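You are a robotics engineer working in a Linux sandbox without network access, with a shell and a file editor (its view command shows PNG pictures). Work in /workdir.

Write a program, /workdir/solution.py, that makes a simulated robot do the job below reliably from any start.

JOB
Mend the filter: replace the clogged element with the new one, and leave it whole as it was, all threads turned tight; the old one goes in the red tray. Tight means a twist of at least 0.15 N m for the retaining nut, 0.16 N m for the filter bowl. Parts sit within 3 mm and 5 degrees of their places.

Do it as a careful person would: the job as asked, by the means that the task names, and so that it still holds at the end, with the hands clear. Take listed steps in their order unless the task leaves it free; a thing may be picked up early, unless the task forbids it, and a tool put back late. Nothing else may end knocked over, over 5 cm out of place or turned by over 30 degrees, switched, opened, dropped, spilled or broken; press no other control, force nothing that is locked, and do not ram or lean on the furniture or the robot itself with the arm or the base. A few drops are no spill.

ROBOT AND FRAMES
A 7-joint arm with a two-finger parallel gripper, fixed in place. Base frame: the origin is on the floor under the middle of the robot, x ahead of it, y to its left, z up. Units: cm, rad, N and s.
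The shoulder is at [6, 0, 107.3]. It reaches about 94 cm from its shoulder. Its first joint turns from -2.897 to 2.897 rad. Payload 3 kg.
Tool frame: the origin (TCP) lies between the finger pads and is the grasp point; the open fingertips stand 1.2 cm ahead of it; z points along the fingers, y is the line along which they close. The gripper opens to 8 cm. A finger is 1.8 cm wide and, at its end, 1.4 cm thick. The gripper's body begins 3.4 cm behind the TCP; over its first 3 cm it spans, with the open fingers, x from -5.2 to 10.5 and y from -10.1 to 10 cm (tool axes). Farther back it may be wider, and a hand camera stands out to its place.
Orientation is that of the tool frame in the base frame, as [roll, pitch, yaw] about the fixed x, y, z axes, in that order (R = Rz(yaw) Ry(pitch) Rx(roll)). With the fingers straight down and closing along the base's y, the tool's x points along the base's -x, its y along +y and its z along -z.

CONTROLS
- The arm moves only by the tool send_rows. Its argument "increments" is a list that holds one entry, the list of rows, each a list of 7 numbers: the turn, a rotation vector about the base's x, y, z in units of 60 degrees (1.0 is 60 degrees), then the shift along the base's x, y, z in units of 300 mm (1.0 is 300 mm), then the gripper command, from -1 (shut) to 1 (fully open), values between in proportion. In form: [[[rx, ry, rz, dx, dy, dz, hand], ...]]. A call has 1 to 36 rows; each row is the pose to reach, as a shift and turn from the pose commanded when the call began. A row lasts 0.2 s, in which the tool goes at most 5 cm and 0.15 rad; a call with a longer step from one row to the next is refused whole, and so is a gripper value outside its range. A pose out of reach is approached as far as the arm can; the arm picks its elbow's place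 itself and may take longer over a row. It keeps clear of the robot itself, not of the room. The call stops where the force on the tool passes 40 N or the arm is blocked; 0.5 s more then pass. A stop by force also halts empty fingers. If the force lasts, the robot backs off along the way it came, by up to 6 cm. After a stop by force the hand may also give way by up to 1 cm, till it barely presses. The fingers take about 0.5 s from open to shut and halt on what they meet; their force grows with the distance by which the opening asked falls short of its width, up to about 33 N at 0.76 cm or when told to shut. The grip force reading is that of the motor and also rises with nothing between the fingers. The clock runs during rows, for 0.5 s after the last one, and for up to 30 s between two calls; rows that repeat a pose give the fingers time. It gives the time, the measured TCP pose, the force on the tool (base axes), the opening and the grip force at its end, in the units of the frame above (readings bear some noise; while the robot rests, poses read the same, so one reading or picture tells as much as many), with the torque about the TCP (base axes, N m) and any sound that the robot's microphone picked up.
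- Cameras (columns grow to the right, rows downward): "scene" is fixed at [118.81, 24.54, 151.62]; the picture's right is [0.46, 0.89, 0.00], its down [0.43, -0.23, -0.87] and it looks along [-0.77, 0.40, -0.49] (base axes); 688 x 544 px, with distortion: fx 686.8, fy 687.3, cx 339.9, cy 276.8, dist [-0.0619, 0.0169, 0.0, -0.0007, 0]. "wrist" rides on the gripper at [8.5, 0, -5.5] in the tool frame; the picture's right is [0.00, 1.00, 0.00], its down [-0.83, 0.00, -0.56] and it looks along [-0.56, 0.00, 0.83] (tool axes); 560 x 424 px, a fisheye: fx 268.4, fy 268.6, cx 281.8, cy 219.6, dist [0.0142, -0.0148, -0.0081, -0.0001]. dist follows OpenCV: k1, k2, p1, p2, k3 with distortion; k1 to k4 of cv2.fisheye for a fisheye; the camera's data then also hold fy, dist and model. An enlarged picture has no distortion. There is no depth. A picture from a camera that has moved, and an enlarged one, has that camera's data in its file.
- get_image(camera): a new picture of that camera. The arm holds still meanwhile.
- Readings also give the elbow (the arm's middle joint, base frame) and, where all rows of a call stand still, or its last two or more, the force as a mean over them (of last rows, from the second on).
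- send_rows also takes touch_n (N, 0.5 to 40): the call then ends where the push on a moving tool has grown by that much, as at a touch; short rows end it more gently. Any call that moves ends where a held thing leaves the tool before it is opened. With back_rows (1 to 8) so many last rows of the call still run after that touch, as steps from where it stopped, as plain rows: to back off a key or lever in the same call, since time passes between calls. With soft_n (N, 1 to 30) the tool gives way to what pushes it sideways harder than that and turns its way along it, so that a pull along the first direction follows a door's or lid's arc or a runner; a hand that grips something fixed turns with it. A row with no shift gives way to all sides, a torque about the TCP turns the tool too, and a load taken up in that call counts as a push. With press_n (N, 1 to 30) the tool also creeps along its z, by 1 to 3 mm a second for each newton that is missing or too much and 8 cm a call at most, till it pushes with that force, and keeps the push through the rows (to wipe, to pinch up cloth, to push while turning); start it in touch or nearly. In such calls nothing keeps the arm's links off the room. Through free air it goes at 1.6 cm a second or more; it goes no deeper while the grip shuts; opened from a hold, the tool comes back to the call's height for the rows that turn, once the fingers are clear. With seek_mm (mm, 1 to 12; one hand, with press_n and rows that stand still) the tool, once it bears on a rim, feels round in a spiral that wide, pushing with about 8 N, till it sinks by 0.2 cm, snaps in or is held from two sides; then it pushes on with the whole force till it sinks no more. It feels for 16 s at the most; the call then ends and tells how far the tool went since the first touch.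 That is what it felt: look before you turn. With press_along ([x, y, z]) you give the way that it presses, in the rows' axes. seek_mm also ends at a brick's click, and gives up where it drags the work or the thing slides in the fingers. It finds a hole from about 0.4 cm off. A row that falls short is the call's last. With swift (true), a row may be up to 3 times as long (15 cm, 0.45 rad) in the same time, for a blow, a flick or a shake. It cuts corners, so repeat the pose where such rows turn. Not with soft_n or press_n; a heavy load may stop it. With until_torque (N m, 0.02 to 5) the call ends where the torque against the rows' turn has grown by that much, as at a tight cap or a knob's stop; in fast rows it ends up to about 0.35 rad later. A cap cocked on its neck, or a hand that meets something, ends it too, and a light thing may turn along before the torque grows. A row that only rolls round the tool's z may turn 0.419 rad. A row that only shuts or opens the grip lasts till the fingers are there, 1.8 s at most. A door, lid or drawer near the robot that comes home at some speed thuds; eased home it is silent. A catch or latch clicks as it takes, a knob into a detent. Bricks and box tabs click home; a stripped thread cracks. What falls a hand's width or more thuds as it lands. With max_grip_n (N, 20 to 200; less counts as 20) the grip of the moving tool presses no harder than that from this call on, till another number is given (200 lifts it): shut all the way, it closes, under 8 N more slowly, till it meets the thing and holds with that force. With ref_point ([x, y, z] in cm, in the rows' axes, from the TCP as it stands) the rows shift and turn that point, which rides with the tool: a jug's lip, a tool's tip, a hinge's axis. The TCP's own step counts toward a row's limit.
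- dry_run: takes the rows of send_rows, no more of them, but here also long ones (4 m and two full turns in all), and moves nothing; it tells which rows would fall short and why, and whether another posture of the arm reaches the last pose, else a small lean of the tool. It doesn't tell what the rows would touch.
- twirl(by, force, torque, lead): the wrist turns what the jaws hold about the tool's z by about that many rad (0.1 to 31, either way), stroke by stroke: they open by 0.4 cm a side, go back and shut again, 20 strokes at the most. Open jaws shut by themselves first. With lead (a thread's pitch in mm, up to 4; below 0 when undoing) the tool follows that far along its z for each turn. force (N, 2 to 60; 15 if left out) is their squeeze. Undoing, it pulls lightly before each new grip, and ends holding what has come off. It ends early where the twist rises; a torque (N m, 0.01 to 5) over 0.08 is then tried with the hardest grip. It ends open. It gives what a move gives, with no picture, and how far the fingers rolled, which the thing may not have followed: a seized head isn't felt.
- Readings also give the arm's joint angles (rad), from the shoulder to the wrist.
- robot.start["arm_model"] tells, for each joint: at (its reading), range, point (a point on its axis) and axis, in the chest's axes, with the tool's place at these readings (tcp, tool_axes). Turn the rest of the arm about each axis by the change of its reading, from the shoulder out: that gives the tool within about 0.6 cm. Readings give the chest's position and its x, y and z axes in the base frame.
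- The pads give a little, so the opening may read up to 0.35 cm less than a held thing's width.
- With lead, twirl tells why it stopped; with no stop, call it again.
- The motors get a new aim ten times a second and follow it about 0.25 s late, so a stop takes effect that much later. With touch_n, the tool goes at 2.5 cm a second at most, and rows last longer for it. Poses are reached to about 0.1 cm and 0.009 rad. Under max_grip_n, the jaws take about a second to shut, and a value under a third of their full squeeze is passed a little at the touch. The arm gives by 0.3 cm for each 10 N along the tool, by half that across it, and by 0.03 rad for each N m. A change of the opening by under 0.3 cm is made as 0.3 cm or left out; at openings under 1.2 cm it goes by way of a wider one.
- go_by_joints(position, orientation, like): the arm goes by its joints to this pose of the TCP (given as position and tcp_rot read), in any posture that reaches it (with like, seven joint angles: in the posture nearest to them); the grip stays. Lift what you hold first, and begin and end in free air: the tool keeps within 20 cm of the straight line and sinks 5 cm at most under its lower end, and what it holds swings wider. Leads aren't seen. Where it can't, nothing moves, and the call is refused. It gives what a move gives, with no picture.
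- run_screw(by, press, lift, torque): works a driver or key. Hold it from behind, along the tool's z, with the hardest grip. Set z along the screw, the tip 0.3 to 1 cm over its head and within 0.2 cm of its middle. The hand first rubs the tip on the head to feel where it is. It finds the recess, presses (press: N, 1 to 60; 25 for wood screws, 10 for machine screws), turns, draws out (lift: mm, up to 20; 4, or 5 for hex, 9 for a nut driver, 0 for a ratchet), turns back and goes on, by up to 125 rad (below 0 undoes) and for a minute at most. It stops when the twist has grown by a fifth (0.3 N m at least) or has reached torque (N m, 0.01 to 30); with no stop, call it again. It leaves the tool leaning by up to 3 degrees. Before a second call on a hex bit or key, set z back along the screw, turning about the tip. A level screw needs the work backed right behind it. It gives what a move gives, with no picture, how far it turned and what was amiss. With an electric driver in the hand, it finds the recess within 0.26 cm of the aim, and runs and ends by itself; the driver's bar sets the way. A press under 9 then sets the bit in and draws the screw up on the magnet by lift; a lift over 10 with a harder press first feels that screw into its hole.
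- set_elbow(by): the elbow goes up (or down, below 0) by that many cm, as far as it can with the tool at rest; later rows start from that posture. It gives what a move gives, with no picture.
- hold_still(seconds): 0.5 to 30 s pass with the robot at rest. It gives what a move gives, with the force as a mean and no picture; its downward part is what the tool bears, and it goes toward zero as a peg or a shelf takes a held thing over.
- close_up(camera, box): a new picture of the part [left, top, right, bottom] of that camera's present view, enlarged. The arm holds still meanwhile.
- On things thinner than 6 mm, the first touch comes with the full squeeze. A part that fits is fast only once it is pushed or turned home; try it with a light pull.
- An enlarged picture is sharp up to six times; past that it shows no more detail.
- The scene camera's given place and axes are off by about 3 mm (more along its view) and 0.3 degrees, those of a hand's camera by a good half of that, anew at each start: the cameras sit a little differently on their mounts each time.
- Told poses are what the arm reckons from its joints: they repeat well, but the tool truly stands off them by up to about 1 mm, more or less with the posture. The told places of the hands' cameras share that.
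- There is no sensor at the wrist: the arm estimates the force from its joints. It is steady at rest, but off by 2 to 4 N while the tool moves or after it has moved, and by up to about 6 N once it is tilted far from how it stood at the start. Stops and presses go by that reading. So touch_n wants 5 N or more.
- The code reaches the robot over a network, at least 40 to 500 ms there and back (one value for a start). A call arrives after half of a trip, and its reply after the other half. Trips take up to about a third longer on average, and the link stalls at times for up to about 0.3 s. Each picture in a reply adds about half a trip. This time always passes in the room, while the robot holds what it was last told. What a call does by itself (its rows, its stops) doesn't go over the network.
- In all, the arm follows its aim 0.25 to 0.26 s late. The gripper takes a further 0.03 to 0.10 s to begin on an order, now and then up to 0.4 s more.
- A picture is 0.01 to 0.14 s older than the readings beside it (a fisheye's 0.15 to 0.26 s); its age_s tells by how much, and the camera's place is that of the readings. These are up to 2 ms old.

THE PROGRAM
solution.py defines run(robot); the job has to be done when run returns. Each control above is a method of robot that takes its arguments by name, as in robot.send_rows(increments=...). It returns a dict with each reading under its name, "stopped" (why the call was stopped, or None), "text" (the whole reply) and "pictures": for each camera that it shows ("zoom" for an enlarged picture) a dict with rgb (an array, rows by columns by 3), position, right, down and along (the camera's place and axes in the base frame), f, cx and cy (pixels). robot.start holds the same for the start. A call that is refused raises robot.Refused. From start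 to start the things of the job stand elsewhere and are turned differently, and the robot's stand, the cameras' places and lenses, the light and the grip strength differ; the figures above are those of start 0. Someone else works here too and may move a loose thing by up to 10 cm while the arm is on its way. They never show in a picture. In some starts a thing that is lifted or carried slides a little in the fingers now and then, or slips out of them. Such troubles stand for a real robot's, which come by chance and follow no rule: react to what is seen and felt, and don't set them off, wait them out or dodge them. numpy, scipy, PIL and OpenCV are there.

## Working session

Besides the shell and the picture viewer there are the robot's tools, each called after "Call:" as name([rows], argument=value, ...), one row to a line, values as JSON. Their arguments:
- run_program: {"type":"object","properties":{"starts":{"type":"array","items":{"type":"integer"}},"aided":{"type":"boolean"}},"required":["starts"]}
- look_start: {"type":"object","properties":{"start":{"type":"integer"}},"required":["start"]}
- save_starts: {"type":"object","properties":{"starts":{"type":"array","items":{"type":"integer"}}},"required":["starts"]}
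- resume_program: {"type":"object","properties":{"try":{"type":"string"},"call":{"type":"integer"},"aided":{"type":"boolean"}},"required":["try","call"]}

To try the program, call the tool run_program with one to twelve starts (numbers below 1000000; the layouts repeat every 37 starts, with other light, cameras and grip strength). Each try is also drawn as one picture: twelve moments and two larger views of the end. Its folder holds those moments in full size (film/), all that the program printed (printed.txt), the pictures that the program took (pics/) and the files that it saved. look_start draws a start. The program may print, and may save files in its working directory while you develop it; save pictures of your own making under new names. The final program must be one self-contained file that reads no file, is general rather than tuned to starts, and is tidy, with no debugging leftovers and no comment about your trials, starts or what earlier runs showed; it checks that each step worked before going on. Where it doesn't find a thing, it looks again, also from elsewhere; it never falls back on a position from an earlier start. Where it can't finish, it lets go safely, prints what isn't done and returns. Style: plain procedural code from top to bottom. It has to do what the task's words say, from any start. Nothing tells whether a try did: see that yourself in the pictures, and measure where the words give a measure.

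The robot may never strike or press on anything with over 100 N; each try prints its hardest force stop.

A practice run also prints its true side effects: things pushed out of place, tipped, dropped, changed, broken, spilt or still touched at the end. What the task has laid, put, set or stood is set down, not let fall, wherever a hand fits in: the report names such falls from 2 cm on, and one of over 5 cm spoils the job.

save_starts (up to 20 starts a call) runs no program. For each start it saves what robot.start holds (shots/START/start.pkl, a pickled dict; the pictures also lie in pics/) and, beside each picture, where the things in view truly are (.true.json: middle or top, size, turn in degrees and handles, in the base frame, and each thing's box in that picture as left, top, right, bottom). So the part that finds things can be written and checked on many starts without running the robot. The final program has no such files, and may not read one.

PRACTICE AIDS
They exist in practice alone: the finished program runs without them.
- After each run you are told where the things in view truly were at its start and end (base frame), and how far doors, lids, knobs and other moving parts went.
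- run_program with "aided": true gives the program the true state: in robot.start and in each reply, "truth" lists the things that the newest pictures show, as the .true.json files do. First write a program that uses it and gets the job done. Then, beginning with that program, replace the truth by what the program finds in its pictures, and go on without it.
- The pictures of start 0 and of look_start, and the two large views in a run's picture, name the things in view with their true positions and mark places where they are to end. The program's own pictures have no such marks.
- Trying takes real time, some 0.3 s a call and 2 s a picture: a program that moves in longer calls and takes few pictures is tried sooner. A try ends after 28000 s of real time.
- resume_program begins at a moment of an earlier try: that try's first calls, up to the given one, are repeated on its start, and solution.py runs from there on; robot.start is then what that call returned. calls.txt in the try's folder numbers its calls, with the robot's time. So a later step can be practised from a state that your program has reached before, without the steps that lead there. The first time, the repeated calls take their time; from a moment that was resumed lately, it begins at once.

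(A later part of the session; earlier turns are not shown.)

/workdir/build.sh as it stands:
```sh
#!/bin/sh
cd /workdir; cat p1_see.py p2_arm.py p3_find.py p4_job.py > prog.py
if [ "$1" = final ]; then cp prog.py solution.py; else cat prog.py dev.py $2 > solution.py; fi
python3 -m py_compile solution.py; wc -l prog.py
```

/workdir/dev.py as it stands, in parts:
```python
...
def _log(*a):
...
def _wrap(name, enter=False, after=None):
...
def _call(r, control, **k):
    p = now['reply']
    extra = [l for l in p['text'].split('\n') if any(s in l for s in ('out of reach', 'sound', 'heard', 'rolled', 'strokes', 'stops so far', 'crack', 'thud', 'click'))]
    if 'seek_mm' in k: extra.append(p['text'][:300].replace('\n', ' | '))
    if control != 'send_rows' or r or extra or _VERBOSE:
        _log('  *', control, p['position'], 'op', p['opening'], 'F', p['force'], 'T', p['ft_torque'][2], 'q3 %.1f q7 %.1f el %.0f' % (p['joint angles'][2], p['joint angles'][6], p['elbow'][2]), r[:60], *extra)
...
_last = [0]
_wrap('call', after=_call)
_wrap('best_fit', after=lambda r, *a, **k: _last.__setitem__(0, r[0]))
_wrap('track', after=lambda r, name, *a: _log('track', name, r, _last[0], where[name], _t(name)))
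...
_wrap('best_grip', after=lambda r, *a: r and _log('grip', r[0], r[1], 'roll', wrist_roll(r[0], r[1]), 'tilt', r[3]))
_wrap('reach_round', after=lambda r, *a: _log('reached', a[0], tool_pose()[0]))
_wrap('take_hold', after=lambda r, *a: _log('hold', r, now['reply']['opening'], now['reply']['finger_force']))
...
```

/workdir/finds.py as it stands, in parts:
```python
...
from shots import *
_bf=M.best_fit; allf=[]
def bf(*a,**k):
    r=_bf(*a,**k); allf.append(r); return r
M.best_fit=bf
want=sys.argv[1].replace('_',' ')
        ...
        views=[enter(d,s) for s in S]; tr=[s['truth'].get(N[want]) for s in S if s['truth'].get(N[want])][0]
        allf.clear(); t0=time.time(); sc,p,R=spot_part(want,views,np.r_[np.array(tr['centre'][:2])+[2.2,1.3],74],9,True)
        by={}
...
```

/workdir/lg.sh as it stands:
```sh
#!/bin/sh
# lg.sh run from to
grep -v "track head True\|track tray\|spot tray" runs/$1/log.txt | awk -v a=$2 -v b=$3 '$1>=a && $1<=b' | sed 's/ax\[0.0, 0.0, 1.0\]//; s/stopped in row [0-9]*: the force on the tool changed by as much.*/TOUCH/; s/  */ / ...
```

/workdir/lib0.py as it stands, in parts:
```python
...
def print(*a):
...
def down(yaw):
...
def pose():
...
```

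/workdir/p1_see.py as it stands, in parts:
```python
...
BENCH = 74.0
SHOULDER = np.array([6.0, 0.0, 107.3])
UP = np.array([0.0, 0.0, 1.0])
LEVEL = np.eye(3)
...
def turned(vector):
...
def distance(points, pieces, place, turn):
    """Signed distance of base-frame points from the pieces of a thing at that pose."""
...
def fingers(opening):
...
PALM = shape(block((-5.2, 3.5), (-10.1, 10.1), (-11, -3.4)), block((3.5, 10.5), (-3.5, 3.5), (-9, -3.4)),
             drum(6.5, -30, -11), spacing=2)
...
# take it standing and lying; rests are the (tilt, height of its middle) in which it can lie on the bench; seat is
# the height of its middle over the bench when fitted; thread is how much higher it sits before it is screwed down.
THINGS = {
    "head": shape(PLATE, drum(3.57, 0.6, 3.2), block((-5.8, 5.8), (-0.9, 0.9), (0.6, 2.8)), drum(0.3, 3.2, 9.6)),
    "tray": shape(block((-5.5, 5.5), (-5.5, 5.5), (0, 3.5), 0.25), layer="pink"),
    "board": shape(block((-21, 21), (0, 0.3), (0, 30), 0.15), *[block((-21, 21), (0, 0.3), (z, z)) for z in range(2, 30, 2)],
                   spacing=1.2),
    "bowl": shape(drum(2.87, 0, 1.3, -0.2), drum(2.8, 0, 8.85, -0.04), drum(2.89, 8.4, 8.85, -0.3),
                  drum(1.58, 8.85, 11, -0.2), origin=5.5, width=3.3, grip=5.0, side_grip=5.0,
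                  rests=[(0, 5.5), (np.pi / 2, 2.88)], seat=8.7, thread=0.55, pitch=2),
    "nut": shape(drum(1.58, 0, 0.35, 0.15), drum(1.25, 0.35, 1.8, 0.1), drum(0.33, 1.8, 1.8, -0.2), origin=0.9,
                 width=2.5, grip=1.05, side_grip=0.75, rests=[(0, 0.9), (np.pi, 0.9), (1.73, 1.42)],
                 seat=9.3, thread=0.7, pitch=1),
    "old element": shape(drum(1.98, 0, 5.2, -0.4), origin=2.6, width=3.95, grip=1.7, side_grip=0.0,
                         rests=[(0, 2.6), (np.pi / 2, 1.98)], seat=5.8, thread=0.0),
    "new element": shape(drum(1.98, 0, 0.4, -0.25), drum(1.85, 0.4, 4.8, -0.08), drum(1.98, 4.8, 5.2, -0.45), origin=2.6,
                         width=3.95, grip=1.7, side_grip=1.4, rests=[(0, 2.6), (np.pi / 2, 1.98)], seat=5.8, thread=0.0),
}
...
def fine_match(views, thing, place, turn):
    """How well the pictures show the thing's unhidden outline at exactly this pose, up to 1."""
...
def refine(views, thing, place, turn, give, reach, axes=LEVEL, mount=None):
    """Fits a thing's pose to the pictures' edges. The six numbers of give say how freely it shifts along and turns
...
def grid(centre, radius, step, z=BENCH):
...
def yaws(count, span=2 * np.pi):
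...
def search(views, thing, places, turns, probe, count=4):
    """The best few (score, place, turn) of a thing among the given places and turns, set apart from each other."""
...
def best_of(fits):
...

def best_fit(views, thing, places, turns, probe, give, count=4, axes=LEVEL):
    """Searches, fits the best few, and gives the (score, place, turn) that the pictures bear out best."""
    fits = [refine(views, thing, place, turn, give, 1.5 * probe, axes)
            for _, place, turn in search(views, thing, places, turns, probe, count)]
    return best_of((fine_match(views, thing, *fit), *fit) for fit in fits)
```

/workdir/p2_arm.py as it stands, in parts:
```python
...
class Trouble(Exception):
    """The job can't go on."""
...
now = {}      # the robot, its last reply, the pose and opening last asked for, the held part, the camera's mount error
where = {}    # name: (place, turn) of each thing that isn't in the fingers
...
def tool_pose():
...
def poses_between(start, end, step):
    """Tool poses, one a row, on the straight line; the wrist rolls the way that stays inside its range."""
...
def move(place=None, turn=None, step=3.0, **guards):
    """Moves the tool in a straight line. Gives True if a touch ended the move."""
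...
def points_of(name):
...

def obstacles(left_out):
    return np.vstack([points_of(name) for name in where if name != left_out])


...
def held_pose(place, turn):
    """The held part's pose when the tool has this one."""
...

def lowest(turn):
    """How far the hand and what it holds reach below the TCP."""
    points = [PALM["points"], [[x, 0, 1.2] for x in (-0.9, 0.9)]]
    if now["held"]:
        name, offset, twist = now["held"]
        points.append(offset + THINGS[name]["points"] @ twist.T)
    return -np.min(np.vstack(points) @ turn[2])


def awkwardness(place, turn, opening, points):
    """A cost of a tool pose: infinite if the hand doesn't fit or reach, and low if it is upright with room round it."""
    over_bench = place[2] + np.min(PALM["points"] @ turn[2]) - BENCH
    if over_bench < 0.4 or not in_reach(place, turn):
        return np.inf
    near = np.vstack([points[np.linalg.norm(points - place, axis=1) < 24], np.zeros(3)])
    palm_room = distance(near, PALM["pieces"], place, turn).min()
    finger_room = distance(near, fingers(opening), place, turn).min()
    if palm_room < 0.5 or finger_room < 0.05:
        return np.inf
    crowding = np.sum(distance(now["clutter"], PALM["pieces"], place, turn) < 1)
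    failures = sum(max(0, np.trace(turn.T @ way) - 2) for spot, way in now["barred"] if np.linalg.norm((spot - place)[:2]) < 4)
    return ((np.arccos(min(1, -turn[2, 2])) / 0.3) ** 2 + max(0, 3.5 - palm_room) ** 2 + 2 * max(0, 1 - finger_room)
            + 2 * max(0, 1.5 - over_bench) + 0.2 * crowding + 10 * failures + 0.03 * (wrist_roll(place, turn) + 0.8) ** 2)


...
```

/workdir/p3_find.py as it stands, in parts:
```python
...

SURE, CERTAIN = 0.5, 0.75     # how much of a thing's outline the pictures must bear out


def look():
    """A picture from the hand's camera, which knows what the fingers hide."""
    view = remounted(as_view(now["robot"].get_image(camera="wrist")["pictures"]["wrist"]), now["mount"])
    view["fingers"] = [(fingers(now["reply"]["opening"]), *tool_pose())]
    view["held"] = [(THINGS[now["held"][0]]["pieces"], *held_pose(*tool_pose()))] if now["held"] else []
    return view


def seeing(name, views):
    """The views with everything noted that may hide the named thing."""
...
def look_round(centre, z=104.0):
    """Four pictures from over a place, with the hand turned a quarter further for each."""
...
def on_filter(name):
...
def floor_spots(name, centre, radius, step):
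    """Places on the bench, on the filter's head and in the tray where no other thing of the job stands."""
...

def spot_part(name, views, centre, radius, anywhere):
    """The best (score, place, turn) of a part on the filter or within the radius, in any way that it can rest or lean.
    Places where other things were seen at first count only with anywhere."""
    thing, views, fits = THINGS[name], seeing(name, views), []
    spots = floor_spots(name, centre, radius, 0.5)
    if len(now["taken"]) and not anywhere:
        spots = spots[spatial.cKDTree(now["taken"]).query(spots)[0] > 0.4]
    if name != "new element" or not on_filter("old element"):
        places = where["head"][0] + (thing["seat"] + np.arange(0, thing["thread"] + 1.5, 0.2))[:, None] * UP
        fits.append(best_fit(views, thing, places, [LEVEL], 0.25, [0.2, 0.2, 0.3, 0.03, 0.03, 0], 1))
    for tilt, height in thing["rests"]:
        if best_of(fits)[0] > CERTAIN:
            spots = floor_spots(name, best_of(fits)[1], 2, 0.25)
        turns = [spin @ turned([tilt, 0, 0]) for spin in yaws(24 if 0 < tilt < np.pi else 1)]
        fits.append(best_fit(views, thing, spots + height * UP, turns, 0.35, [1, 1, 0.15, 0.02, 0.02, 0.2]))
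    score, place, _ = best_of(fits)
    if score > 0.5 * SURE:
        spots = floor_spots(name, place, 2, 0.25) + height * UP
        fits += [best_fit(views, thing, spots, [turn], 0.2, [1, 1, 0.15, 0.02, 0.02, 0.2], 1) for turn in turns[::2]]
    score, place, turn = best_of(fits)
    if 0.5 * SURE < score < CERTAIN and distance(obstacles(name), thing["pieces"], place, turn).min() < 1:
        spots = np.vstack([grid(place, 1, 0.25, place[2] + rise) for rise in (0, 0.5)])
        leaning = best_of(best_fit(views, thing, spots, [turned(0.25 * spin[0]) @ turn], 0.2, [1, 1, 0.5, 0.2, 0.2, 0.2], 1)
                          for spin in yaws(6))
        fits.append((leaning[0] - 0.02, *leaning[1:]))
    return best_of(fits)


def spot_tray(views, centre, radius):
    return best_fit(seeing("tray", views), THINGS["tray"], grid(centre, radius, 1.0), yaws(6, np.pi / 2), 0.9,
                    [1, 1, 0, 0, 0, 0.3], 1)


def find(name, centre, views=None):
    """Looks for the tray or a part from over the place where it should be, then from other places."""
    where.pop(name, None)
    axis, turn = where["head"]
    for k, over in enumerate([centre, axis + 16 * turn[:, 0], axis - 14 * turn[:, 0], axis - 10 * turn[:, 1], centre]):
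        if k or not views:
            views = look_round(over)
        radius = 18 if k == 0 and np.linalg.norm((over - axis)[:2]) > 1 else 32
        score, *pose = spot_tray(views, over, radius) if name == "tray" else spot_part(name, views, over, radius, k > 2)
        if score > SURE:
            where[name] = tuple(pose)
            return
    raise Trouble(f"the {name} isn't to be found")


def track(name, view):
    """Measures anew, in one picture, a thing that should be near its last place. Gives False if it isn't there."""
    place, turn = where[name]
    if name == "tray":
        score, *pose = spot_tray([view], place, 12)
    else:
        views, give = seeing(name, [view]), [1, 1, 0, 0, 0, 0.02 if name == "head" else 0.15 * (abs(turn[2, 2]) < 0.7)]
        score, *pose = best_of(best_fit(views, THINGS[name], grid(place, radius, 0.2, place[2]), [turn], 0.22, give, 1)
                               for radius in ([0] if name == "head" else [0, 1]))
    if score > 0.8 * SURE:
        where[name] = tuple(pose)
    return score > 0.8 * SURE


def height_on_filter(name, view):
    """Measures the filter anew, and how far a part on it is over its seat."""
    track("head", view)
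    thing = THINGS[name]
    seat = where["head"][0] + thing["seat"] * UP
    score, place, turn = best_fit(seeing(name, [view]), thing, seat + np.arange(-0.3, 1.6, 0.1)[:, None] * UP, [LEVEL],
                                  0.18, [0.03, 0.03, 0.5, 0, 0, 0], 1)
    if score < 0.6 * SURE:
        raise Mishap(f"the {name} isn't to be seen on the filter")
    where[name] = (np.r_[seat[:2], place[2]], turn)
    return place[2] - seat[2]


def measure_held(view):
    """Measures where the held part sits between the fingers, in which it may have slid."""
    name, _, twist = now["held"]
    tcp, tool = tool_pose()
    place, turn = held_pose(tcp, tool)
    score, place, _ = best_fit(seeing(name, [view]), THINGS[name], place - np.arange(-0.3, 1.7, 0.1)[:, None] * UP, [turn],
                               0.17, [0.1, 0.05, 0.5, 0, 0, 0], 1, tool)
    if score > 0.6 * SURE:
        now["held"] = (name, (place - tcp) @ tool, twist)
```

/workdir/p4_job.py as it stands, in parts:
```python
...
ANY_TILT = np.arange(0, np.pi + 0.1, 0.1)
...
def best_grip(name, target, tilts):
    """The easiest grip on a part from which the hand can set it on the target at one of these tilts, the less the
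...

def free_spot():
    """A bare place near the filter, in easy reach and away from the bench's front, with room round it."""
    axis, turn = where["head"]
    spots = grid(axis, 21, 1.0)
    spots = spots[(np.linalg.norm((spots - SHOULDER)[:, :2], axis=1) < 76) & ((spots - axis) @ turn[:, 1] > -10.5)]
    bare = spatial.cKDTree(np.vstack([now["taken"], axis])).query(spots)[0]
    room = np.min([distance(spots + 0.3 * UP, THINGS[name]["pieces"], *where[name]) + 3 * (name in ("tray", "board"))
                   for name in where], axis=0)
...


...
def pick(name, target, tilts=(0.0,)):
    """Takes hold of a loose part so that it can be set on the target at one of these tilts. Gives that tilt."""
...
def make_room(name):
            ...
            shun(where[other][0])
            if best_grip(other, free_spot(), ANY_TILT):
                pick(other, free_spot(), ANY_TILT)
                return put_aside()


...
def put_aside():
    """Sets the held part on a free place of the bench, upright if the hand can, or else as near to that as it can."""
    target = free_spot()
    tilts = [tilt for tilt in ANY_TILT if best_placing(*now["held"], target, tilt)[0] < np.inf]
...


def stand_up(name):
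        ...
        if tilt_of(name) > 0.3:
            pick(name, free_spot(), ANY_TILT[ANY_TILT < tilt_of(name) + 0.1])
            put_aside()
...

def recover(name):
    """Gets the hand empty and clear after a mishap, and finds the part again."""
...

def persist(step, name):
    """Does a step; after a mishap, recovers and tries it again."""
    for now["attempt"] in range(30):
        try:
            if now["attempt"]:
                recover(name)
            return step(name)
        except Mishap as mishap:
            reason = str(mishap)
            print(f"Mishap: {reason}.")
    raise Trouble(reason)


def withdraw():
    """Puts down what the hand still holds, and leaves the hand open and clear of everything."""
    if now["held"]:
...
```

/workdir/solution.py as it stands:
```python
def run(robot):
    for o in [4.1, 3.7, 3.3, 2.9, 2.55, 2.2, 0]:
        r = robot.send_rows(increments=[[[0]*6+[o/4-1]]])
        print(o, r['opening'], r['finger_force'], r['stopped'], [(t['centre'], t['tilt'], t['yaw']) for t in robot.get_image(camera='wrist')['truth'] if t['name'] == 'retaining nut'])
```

View /workdir/runs/029_start24/film.png

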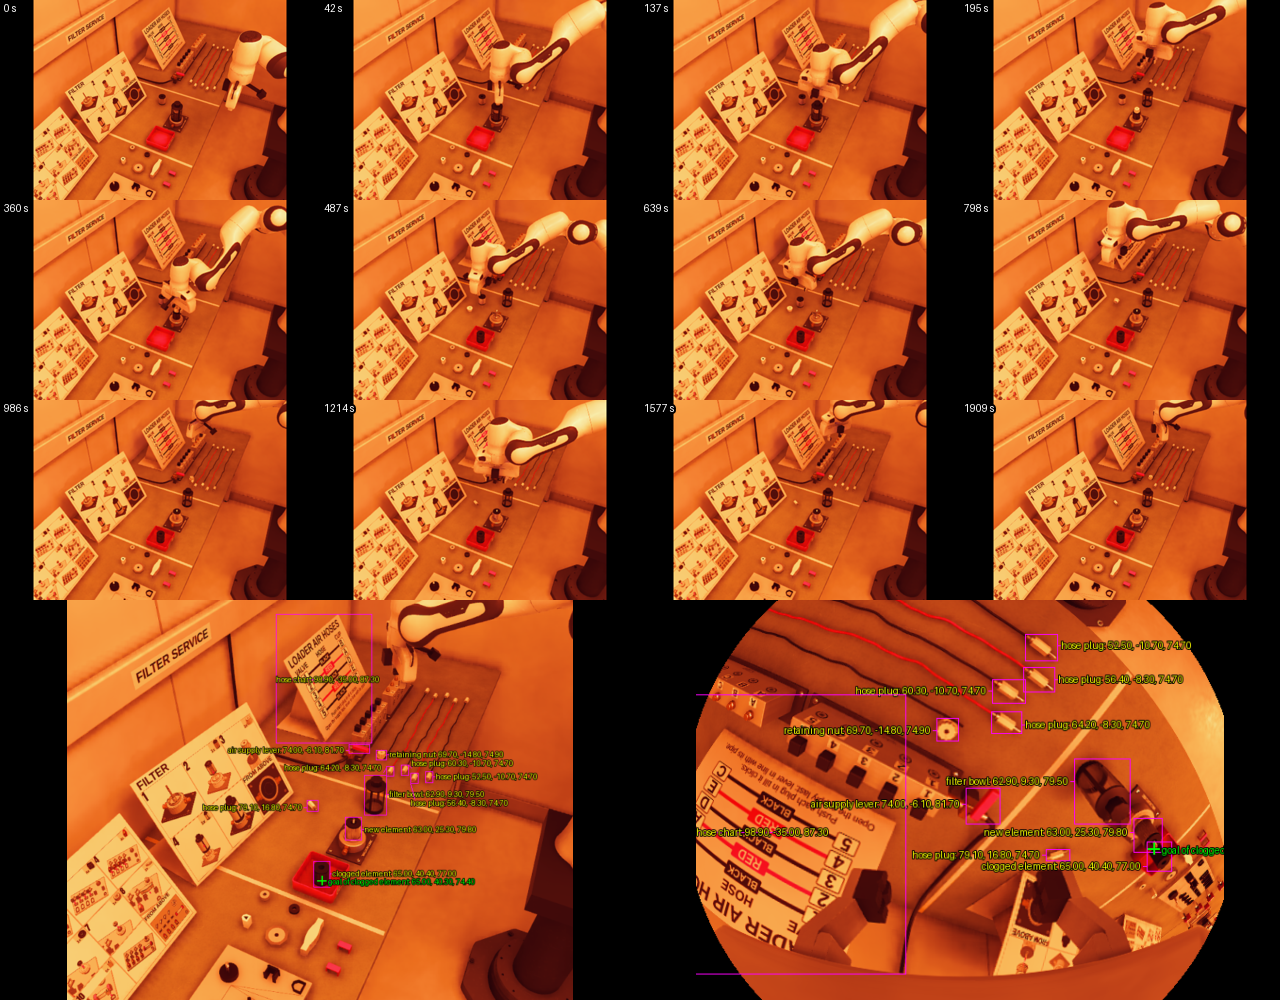

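```bash
cd /workdir && mkdir -p bak && cp p?_*.py bak/ && python3 - <<'EOF'
import re
def sub(f,a,b):
    s=open(f).read(); assert s.count(a)==1,(f,a,s.count(a)); open(f,'w').write(s.replace(a,b))
def swap(f,name,new):
    s=open(f).read(); m=re.search(r'^def %s\(.*?(?=^\n\n(?:def |# ---|[A-Z_]+ =)|\Z)'%name,s,re.S|re.M); assert m,name
    open(f,'w').write(s[:m.start()]+new+s[m.end():])
swap('p1_see.py','best_fit','''def fits_among(views, thing, places, turns, probe, give, count=1, axes=LEVEL):
    """Searches, fits the best few, and gives the (score, place, turn) of each."""
    poses = [refine(views, thing, place, turn, give, 1.5 * probe, axes)
             for _, place, turn in search(views, thing, places, turns, probe, count)]
    return [(fine_match(views, thing, *pose), *pose) for pose in poses]
''')
sub('p1_see.py','layer="pink"),','layer="pink", sure=0.5),')
sub('p1_see.py','seat=8.7, thread=0.55, pitch=2),','seat=8.7, thread=0.55, pitch=2, sure=0.55),')
sub('p1_see.py','seat=9.3, thread=0.7, pitch=1),','seat=9.3, thread=0.7, pitch=1, sure=0.82),')
sub('p1_see.py','''(np.pi / 2, 1.98)], seat=5.8, thread=0.0),
    "new''','''(np.pi / 2, 1.98)], seat=5.8, thread=0.0, sure=0.6),
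    "new''')
sub('p1_see.py','''side_grip=1.4, rests=[(0, 2.6), (np.pi / 2, 1.98)], seat=5.8, thread=0.0),''','''side_grip=1.4, rests=[(0, 2.6), (np.pi / 2, 1.98)], seat=5.8, thread=0.0,
                         sure=0.6),''')
sub('p1_see.py','''before it is screwed down.
''','''before it is screwed down;
# sure is how much of its outline the pictures must bear out before a thing counts as found.
''')
swap('p3_find.py','spot_part','''def has_room(name, place, turn):
    """Whether a part at that pose stays out of the other things."""
    points = place + THINGS[name]["points"] @ turn.T
    return all(distance(points, THINGS[other]["pieces"], *where[other]).min() > -0.5 for other in where.keys() - {name, "tray"})


def spot_part(name, views, centre, radius):
    """The best (score, place, turn) of a part on the filter or within the radius, in any way that it can rest or lean."""
    thing, views, fits = THINGS[name], seeing(name, views), []

    def try_at(places, turns, probe, give, count=1):
        fits.extend(fit for fit in fits_among(views, thing, places, turns, probe, give, count) if has_room(name, *fit[1:]))
        return best_of(fits)

    score, resting = 0.0, [1, 1, 0.15, 0.02, 0.02, 0.2]
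    if name != "new element" or not on_filter("old element"):
        heights = thing["seat"] + np.arange(0, thing["thread"] + 1.5, 0.2)
        score, place, turn = try_at(where["head"][0] + heights[:, None] * UP, [LEVEL], 0.25, [0.2, 0.2, 0.3, 0.03, 0.03, 0])
    for tilt, height in thing["rests"]:
        spots = floor_spots(name, place, 2, 0.25) if score > CERTAIN else floor_spots(name, centre, radius, 0.5)
        turns = [spin @ turned([tilt, 0, 0]) for spin in yaws(24 if 0 < tilt < np.pi else 1)]
        score, place, turn = try_at(spots + height * UP, turns, 0.35, resting, 6)
    if score > 0.5 * SURE:
        for lying in turns[::2]:
            score, place, turn = try_at(floor_spots(name, place, 2, 0.25) + height * UP, [lying], 0.2, resting)
    if 0.5 * SURE < score < CERTAIN and distance(obstacles(name), thing["pieces"], place, turn).min() < 1:
        spots = np.vstack([grid(place, 1, 0.25, place[2] + rise) for rise in (0, 0.5)])
        for spin in yaws(6):
            try_at(spots, [turned(0.25 * spin[0]) @ turn], 0.2, [1, 1, 0.5, 0.2, 0.2, 0.2])
    return best_of(fits)
''')
swap('p3_find.py','spot_tray','''def spot_tray(name, views, centre, radius):
    return best_of(fits_among(seeing(name, views), THINGS[name], grid(centre, radius, 1.0), yaws(6, np.pi / 2), 0.9,
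                              [1, 1, 0, 0, 0, 0.3]))
''')
swap('p3_find.py','find','''def find(name, centre, views=None):
    """Looks for the tray or a part from over the place where it should be, then from other places along the bench.
    Whatever only seems to be it gets a second look from straight above."""
    where.pop(name, None)
    spot, (axis, turn) = spot_tray if name == "tray" else spot_part, where["head"]
    for over in [centre] + [axis + turn @ [along, back, 0] for along, back in VANTAGES]:
        score, *pose = spot(name, views or look_round(over), over, 22)
        if 0.8 * SURE < score <= THINGS[name]["sure"]:
            score, *pose = spot(name, look_round(pose[0]), pose[0], 5)
        if score > THINGS[name]["sure"]:
            where[name] = tuple(pose)
            return
        views = None
    raise Trouble(f"the {name} isn't to be found")
''')
sub('p3_find.py','''SURE, CERTAIN = 0.5, 0.75     # how much of a thing's outline the pictures must bear out
''','''SURE, CERTAIN = 0.5, 0.75     # how much of a thing's outline the pictures must bear out
VANTAGES = [(16, 3), (-14, 3), (0, -10), (0, 12), (36, -5), (-36, -5)]     # cm from the filter, along the bench and back
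''')
sub('p3_find.py','spot_tray([view], place, 12)','spot_tray(name, [view], place, 12)')
sub('p3_find.py','''        score, *pose = best_of(best_fit(views, THINGS[name], grid(place, radius, 0.2, place[2]), [turn], 0.22, give, 1)
                               for radius in ([0] if name == "head" else [0, 1]))''','''        score, *pose = best_of(fit for radius in ([0] if name == "head" else [0, 1])
                               for fit in fits_among(views, THINGS[name], grid(place, radius, 0.2, place[2]), [turn], 0.22, give))''')
sub('p3_find.py','''    score, place, turn = best_fit(seeing(name, [view]), thing, seat + np.arange(-0.3, 1.6, 0.1)[:, None] * UP, [LEVEL],
                                  0.18, [0.03, 0.03, 0.5, 0, 0, 0], 1)''','''    places = seat + np.arange(-0.3, 1.6, 0.1)[:, None] * UP
    score, place, turn = best_of(fits_among(seeing(name, [view]), thing, places, [LEVEL], 0.18, [0.03, 0.03, 0.5, 0, 0, 0]))''')
sub('p3_find.py','''    score, place, _ = best_fit(seeing(name, [view]), THINGS[name], place - np.arange(-0.3, 1.7, 0.1)[:, None] * UP, [turn],
                               0.17, [0.1, 0.05, 0.5, 0, 0, 0], 1, tool)''','''    places = place - np.arange(-0.3, 1.7, 0.1)[:, None] * UP
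    score, place, _ = best_of(fits_among(seeing(name, [view]), THINGS[name], places, [turn], 0.17, [0.1, 0.05, 0.5, 0, 0, 0],
                                         axes=tool))''')
sub('p2_arm.py','''def obstacles(left_out):
    return np.vstack([points_of(name) for name in where if name != left_out])
''','''def obstacles(left_out=None):
    return np.vstack([np.zeros((1, 3))] + [points_of(name) for name in where if name != left_out])
''')
sub('p2_arm.py','''def lowest(turn):''','''def held_body(place, turn):
    return [(THINGS[now["held"][0]]["pieces"], *held_pose(place, turn))] if now["held"] else []


def lowest(turn):''')
sub('p3_find.py','''[(THINGS[now["held"][0]]["pieces"], *held_pose(*tool_pose()))] if now["held"] else []''','held_body(*tool_pose())')
sub('p2_arm.py','''    near = np.vstack([points[np.linalg.norm(points - place, axis=1) < 24], np.zeros(3)])
    palm_room = distance(near, PALM["pieces"], place, turn).min()
    finger_room = distance(near, fingers(opening), place, turn).min()
''','''    palm_room = clearance(points, PALM["pieces"], place, turn)
    finger_room = clearance(points, fingers(opening), place, turn)
''')
sub('p2_arm.py','''def awkwardness(''','''def clearance(points, pieces, place, turn):
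    return np.min(distance(points[np.linalg.norm(points - place, axis=1) < 24], pieces, place, turn), initial=np.inf)


def awkwardness(''')
swap('p2_arm.py','travel','''def is_clear(points, place, turn):
    """Whether the hand and what it holds have room at that pose."""
    bodies = [(fingers(now["reply"]["opening"]), place, turn)] + held_body(place, turn)
    return all(clearance(points, *body) > 0.7 for body in bodies) and clearance(points, PALM["pieces"], place, turn) > 1.5


def travel(place, turn):
    """Lifts the hand till the way is clear and takes it across, to stand over that pose. A part is carried low."""
    start, facing = now["aim"]
    path = [(start, facing)] + poses_between((start, facing), (place, turn), 1.0)
    points = np.vstack([obstacles(), now["clutter"], now["taken"][::3] + 3 * UP])
    height = max(BENCH + (1.5 if now["held"] else 13) + max(lowest(way) for _, way in path), place[2])
    while height < 104 and not all(is_clear(points, np.r_[spot[:2], height], way) for spot, way in path):
        height += 0.4
    pace = 1.5 if now["held"] else 3.5
    if height > start[2]:
        move(np.r_[start[:2], height], step=pace)
    move(np.r_[place[:2], height], turn, step=pace)
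''')
swap('p4_job.py','free_spot','''def free_spot(name):
    """A bare place for a part, near where it is, in easy reach and away from the bench's front, with room round it."""
    (axis, turn), here = where["head"], where[name][0] if name in where else held_pose(*tool_pose())[0]
    spots = grid(axis, 21, 1.0)
    spots = spots[(np.linalg.norm((spots - SHOULDER)[:, :2], axis=1) < 76) & ((spots - axis) @ turn[:, 1] > -10.5)]
    bare = spatial.cKDTree(np.vstack([now["taken"], axis])).query(spots)[0]
    room = np.min([distance(spots + 0.3 * UP, THINGS[other]["pieces"], *where[other]) + 3 * (other in ("tray", "board"))
                   for other in where.keys() - {name}], axis=0)
    worth = (np.minimum(room, 12) + 2 * np.minimum(room, 7) + 2 * np.minimum(bare, 5)
             - 0.4 * np.linalg.norm((spots - here)[:, :2], axis=1) + 0.3 * np.minimum((spots - axis) @ turn[:, 1], -3))
    return spots[np.argmax(worth)]
''')
sub('p4_job.py','''            if best_grip(other, free_spot(), ANY_TILT):
                pick(other, free_spot(), ANY_TILT)''','''            if best_grip(other, free_spot(other), ANY_TILT):
                pick(other, free_spot(other), ANY_TILT)''')
sub('p4_job.py','target = free_spot()','target = free_spot(now["held"][0])')
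sub('p4_job.py','pick(name, free_spot(), ANY','pick(name, free_spot(name), ANY')
swap('p4_job.py','persist','''def persist(step, name):
    """Does a step; after a mishap it recovers and tries again, unless the same mishap keeps coming back."""
    mishaps = []
    while True:
        now["attempt"] = len(mishaps)
        try:
            if mishaps:
                recover(name)
            return step(name)
        except Mishap as mishap:
            mishaps.append(str(mishap))
            if mishaps.count(mishaps[-1]) > (15 if "slipped" in mishaps[-1] else 5):
                raise
            print(f"Trying again, as {mishap}.")
''')
s=open('dev.py').read()
s=s.replace("_wrap('best_fit', after=lambda r, *a, **k: _last.__setitem__(0, r[0]))","_wrap('best_of', after=lambda r, *a, **k: _last.__setitem__(0, r[0]))")
s=s.replace("'heard', 'rolled', 'strokes', 'stops so far',","'heard', 'rolled', 'strokes',")
s=s.replace("_wrap('reach_round'","_wrap('free_spot', after=lambda r, name: _log('free spot', name, r))\n_wrap('reach_round'")
open('dev.py','w').write(s)
sub('drop.py','free_spot()','free_spot(name)')
s=open('finds.py').read()
s=s.replace('_bf=M.best_fit','_bf=M.fits_among').replace('allf.append(r)','allf.extend(r)').replace('M.best_fit=bf','M.fits_among=bf').replace(",9,True)",",int(os.environ.get('R',9)))")
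open('finds.py','w').write(s)
EOF
./build.sh; R=22 python3 finds.py nut runs/029_start24 runs/018_start27 > /tmp/o1 2>&1 & R=22 python3 finds.py new_element runs/021_start27 runs/026_start2[14] runs/025_start{2,8,13} runs/026_start25 > /tmp/o2 2>&1; wait; cat /tmp/o1 /tmp/o2
```

```text
1114 prog.py
029_start24 685.8 tilt 180 true 180 err 0.08 {0: 0.79, 2: 0.99, 1: 0.82} 4s
029_start24 729.5 tilt 180 true 180 err 0.12 {0: 0.78, 2: 1.0, 1: 0.81} 5s
029_start24 790.4 tilt 99 true 99 err 0.14 {0: 0.36, 2: 0.58, 1: 0.95} 20s
029_start24 834.5 tilt 99 true 0 err 0.72 {0: 0.66, 2: 0.6, 1: 0.7} 16s
029_start24 1056.5 tilt 0 true 0 err 0.27 {0: 0.96, 2: 0.8, 1: 0.83} 4s
018_start27 405.5 tilt 99 true 99 err 0.06 {0: 0.42, 2: 0.55, 1: 0.97} 13s
018_start27 607.1 tilt 0 true 0 err 0.03 {0: 0.96, 2: 0.61, 1: 0.75} 4s
018_start27 647.3 tilt 99 true 99 err 0.10 {0: 0.42, 2: 0.58, 1: 0.98} 15s
021_start27 46.9 tilt 0 true 0 err 0.09 {0: 0.92, 1: 0.28} 5s
021_start27 591.2 tilt 14 true 14 err 0.04 {0: 0.77, 1: 0.44} 24s
026_start21 45.3 tilt 0 true 0 err 0.10 {0: 0.89, 1: 0.27} 6s
026_start21 478.6 tilt 0 true 0 err 0.18 {0: 0.91, 1: 0.31} 7s
026_start24 44.8 tilt 1 true 0 err 0.13 {0: 0.8, 1: 0.33} 5s
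026_start24 511.3 tilt 0 true 0 err 0.03 {0: 0.83, 1: 0.23} 5s
026_start24 552.1 tilt 0 true 0 err 0.03 {0: 0.79, 1: 0.22} 6s
026_start24 591.3 tilt 1 true 0 err 0.07 {0: 0.81, 1: 0.23} 5s
026_start24 631.2 tilt 0 true 0 err 0.07 {0: 0.82, 1: 0.23} 5s
025_start2 52.9 tilt 1 true 0 err 0.17 {0: 0.89, 1: 0.29} 6s
025_start8 50.2 tilt 1 true 0 err 0.10 {0: 0.83, 1: 0.27} 6s
025_start13 51.0 tilt 0 true 0 err 0.13 {0: 0.85, 1: 0.27} 4s
026_start25 50.8 tilt 0 true 0 err 0.09 {0: 0.82, 1: 0.35} 4s
```

```bash
cd /workdir && sed -i 's/views or look_round(over), over, 22)/views or look_round(over), over, 25)/' p3_find.py && python3 resume.py 026_start24 287 "find('nut', where['nut'][0])" >/dev/null
```

```text
(no output)
```

Call:
resume_program(try="026_start24", call=287, aided=true)

```text
start 24: the program ran to its end; ended at 1239 s after 220 calls; force stops 0; side effects: none; picture: runs/030_start24/film.png
truly, at the start (base frame, cm): new element middle [76.3, 14.8, 76.6], turned 126.0 degrees; retaining nut middle [63.0, 25.3, 83.3], turned -90.0 degrees; filter bowl middle [63.0, 25.3, 82.7], turned -90.0 degrees; clogged element middle [63.0, 25.3, 79.8], turned -90.0 degrees; red tray top [65.0, 40.3, 74.4], turned 90.0 degrees; lens clip middle [52.0, 55.5, 74.9], turned -90.0 degrees; waste tray middle [65.0, 40.3, 75.7], turned -90.0 degrees
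truly, at the end (base frame, cm): new element middle [62.9, 25.3, 79.8], turned 125.0 degrees; retaining nut middle [63.0, 25.3, 83.3], turned -111.0 degrees; filter bowl middle [63.0, 25.3, 82.7], turned -33.0 degrees; clogged element middle [65.0, 40.4, 77.0], turned -90.0 degrees; red tray top [65.0, 40.3, 74.4], turned 90.0 degrees; waste tray middle [65.0, 40.3, 75.7], turned -90.0 degrees; clamp ring middle [67.0, 51.0, 74.4], turned 90.0 degrees; lens clip middle [52.0, 55.5, 74.9], turned -90.0 degrees; long scan lens middle [59.5, 56.5, 75.3], turned -90.0 degrees; rotor nut middle [75.0, 51.0, 74.8], turned -90.0 degrees; lens clip middle [52.0, 61.5, 74.9], turned -90.0 degrees; polygon mirror middle [67.0, 59.5, 74.6], turned -90.0 degrees; beam sensor middle [75.0, 59.5, 75.5], turned -90.0 degrees
truly, parts that move: air supply lever turns from 0 (shut) to 90 (open) degrees: 0 at the start, 0 to 0 on the way, 0 at the end
The filter is mended: new element in, nut and bowl tight, old element in the tray.
```

```bash
cd /workdir; ./lg.sh 030_start24 660 900 165 | sed 's/ q3 .* el [0-9]*//' | grep -v "> \(put_on\|screw_on\|recover\|stand_up\|find\)\|track nut True" | head -40; for d in runs/030_start24 runs/026_start15; do grep "twirl\|height bowl" $d/log.txt | tail -8 | sed 's/ q3 .* el [0-9]*//; s/  */ /g; s/(.*) op//' | cut -c1-150; done
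```

```text
 685.8 spot nut (1.00 [79.89,23.32,75.0] ax[0.0,0.0,-1.0]) true [79.9,23.3,74.9] tilt 180 yaw 115.0
 685.8 > take_off bowl
 685.8 > take_off nut
 685.8 free spot nut [78.96,20.37,74.0]
 685.8 grip [79.89,23.32,76.35] ax[0.56,-0.32,-0.77] roll -2.05 tilt 2.00
 705.2 reached nut [79.94,23.27,76.32]
 708.1 hold None 2.96 41.30
 708.1 > put_aside
 708.1 free spot nut [78.96,20.37,74.0]
 714.6 held nut ([-0.86,0.0,1.01] ax[-0.65,-0.0,0.76]) score -0.60 ([78.97,20.38,79.97] ax[0.46,0.79,-0.42]) true [79.0,20.5,80.0] tilt 115 yaw 0.0
 719.3 * send_rows (78.34 19.33 76.09) op 2.96 F (2.20 0.10 0.50) T 0.13 TOUCH
 719.3 lower gap 0.03
 737.8 spot nut (0.95 [79.21,19.97,75.46] ax[0.45,0.88,-0.15]) true [79.2,19.9,75.4] tilt 100 yaw -19.0
 737.8 free spot nut [78.96,20.37,74.0]
 737.8 grip [79.11,20.7,75.88] ax[0.07,-0.57,-0.82] roll -1.32 tilt 0.70
 765.6 reached nut [79.05,20.65,75.89]
 768.7 hold None 3.24 41.40
 768.7 > put_aside
 768.7 free spot nut [78.96,20.37,74.0]
 774.0 held nut ([0.38,-0.0,0.79] ax[-0.9,0.0,-0.44]) score 0.13 ([79.02,20.34,77.28] ax[0.45,0.46,0.76]) true [79.1,20.3,77.3] tilt 52 yaw -89.0
 780.0 * send_rows (78.96 20.37 76.66) op 3.24 F (1.00 -1.10 1.50) T 0.11 TOUCH
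 780.0 lower gap 0.08
 798.2 spot nut (0.99 [78.39,20.31,75.03] ax[-0.01,-0.0,1.0]) true [78.4,20.3,74.9] tilt 0 yaw -91.0
 798.2 grip [78.38,20.31,76.08] ax[0.0,0.0,-1.0] roll 0.01 tilt 0.00
 820.0 reached nut [78.21,20.28,76.09]
 823.4 hold None 2.46 42.00
 828.6 held nut ([-0.02,0.03,1.04] ax[0.01,-0.01,-1.0]) score 0.78 ([62.96,25.39,85.2] ax[0.0,-0.01,1.0]) true [63.1,25.4,85.1] tilt 1 yaw -91.0
 830.8 held nut ([-0.05,0.05,1.05] ax[0.01,-0.01,-1.0]) score 0.79 ([63.04,25.33,85.18] ax[0.0,-0.01,1.0]) true [63.1,25.3,85.1] tilt 1 yaw -91.0
 834.8 * send_rows (63.04 25.32 85.64) op 2.46 F (0.00 -1.10 -0.10) T 0.08 TOUCH
 834.8 lower gap 0.59
 838.1 * send_rows (62.87 25.28 85.08) op 2.46 F (1.00 -1.30 -0.20) T -0.01 stopped in row 5: it sank and bears again,or is held from t time_s: 
 838.1 held nut ([-0.08,0.05,1.15] ax[0.01,-0.01,-1.0]) score 0.82 ([62.93,25.35,83.93] ax[0.0,-0.01,1.0]) true [63.0,25.3,83.9] tilt 0 yaw -91.0
 840.6 height nut 0.61 0.94 true [63.0,25.3,83.9] tilt 0 yaw -91.0
 844.2 height nut 0.60 0.94 true [63.0,25.3,83.9] tilt 0 yaw -91.0
 845.3 height nut 0.59 0.95 true [63.0,25.3,83.9] tilt 0 yaw -91.0
 847.9 height nut 0.62 0.93 true [63.0,25.3,83.9] tilt 0 yaw -91.0
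 850.8 reached nut [63.05,25.35,84.98]
1097.1 height bowl 0.56 0.70 true [63.0, 25.3, 83.3] tilt 0 yaw -34.0
1174.8 * twirl  5.11 F (0.10 -0.30 -0.80) T -0.03 the twist at the wrist rose to the torque asked for fingers rolled: 18.012 strokes: 8
1177.2 height bowl 0.05 0.93 true [63.0, 25.3, 82.7] tilt 0 yaw -31.0
1182.7 height bowl -0.04 0.58 true [63.0, 25.3, 82.7] tilt 0 yaw -31.0
1183.9 height bowl -0.00 0.59 true [63.0, 25.3, 82.7] tilt 0 yaw -31.0
1185.1 height bowl -0.01 0.59 true [63.0, 25.3, 82.7] tilt 0 yaw -31.0
1200.5 * twirl  5.11 F (1.20 -0.30 -1.00) T -0.05 the twist at the wrist rose to the torque asked for fingers rolled: 0.017 strokes: 2
1212.8 * twirl  5.11 F (0.30 -0.70 0.10) T 0.03 the twist at the wrist rose to the torque asked for fingers rolled: 0.017 strokes: 2
 899.4 height bowl -0.01 0.90 true [29.7, 68.0, 82.7] tilt 0 yaw 48.0
 916.2 * twirl  5.10 F (-0.40 -0.30 0.70) T 0.19 the twist at the wrist rose to the torque asked for fingers rolled: 0.035 strokes: 2
 918.6 height bowl -0.02 0.91 true [29.7, 68.0, 82.7] tilt 0 yaw 34.0
 921.7 height bowl -0.01 0.90 true [29.7, 68.0, 82.7] tilt 0 yaw 34.0
 923.2 height bowl 0.01 0.87 true [29.7, 68.0, 82.7] tilt 0 yaw 34.0
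 926.1 height bowl 0.01 0.88 true [29.7, 68.0, 82.7] tilt 0 yaw 34.0
 943.4 * twirl  5.10 F (0.90 -1.50 0.10) T 0.16 the twist at the wrist rose to the torque asked for fingers rolled: 0.017 strokes: 2
 955.6 * twirl  5.10 F (0.30 -0.80 -0.10) T 0.12 the twist at the wrist rose to the torque asked for fingers rolled: 0.017 strokes: 2
```

```bash
cd /workdir && ./build.sh
```

```text
1114 prog.py
```

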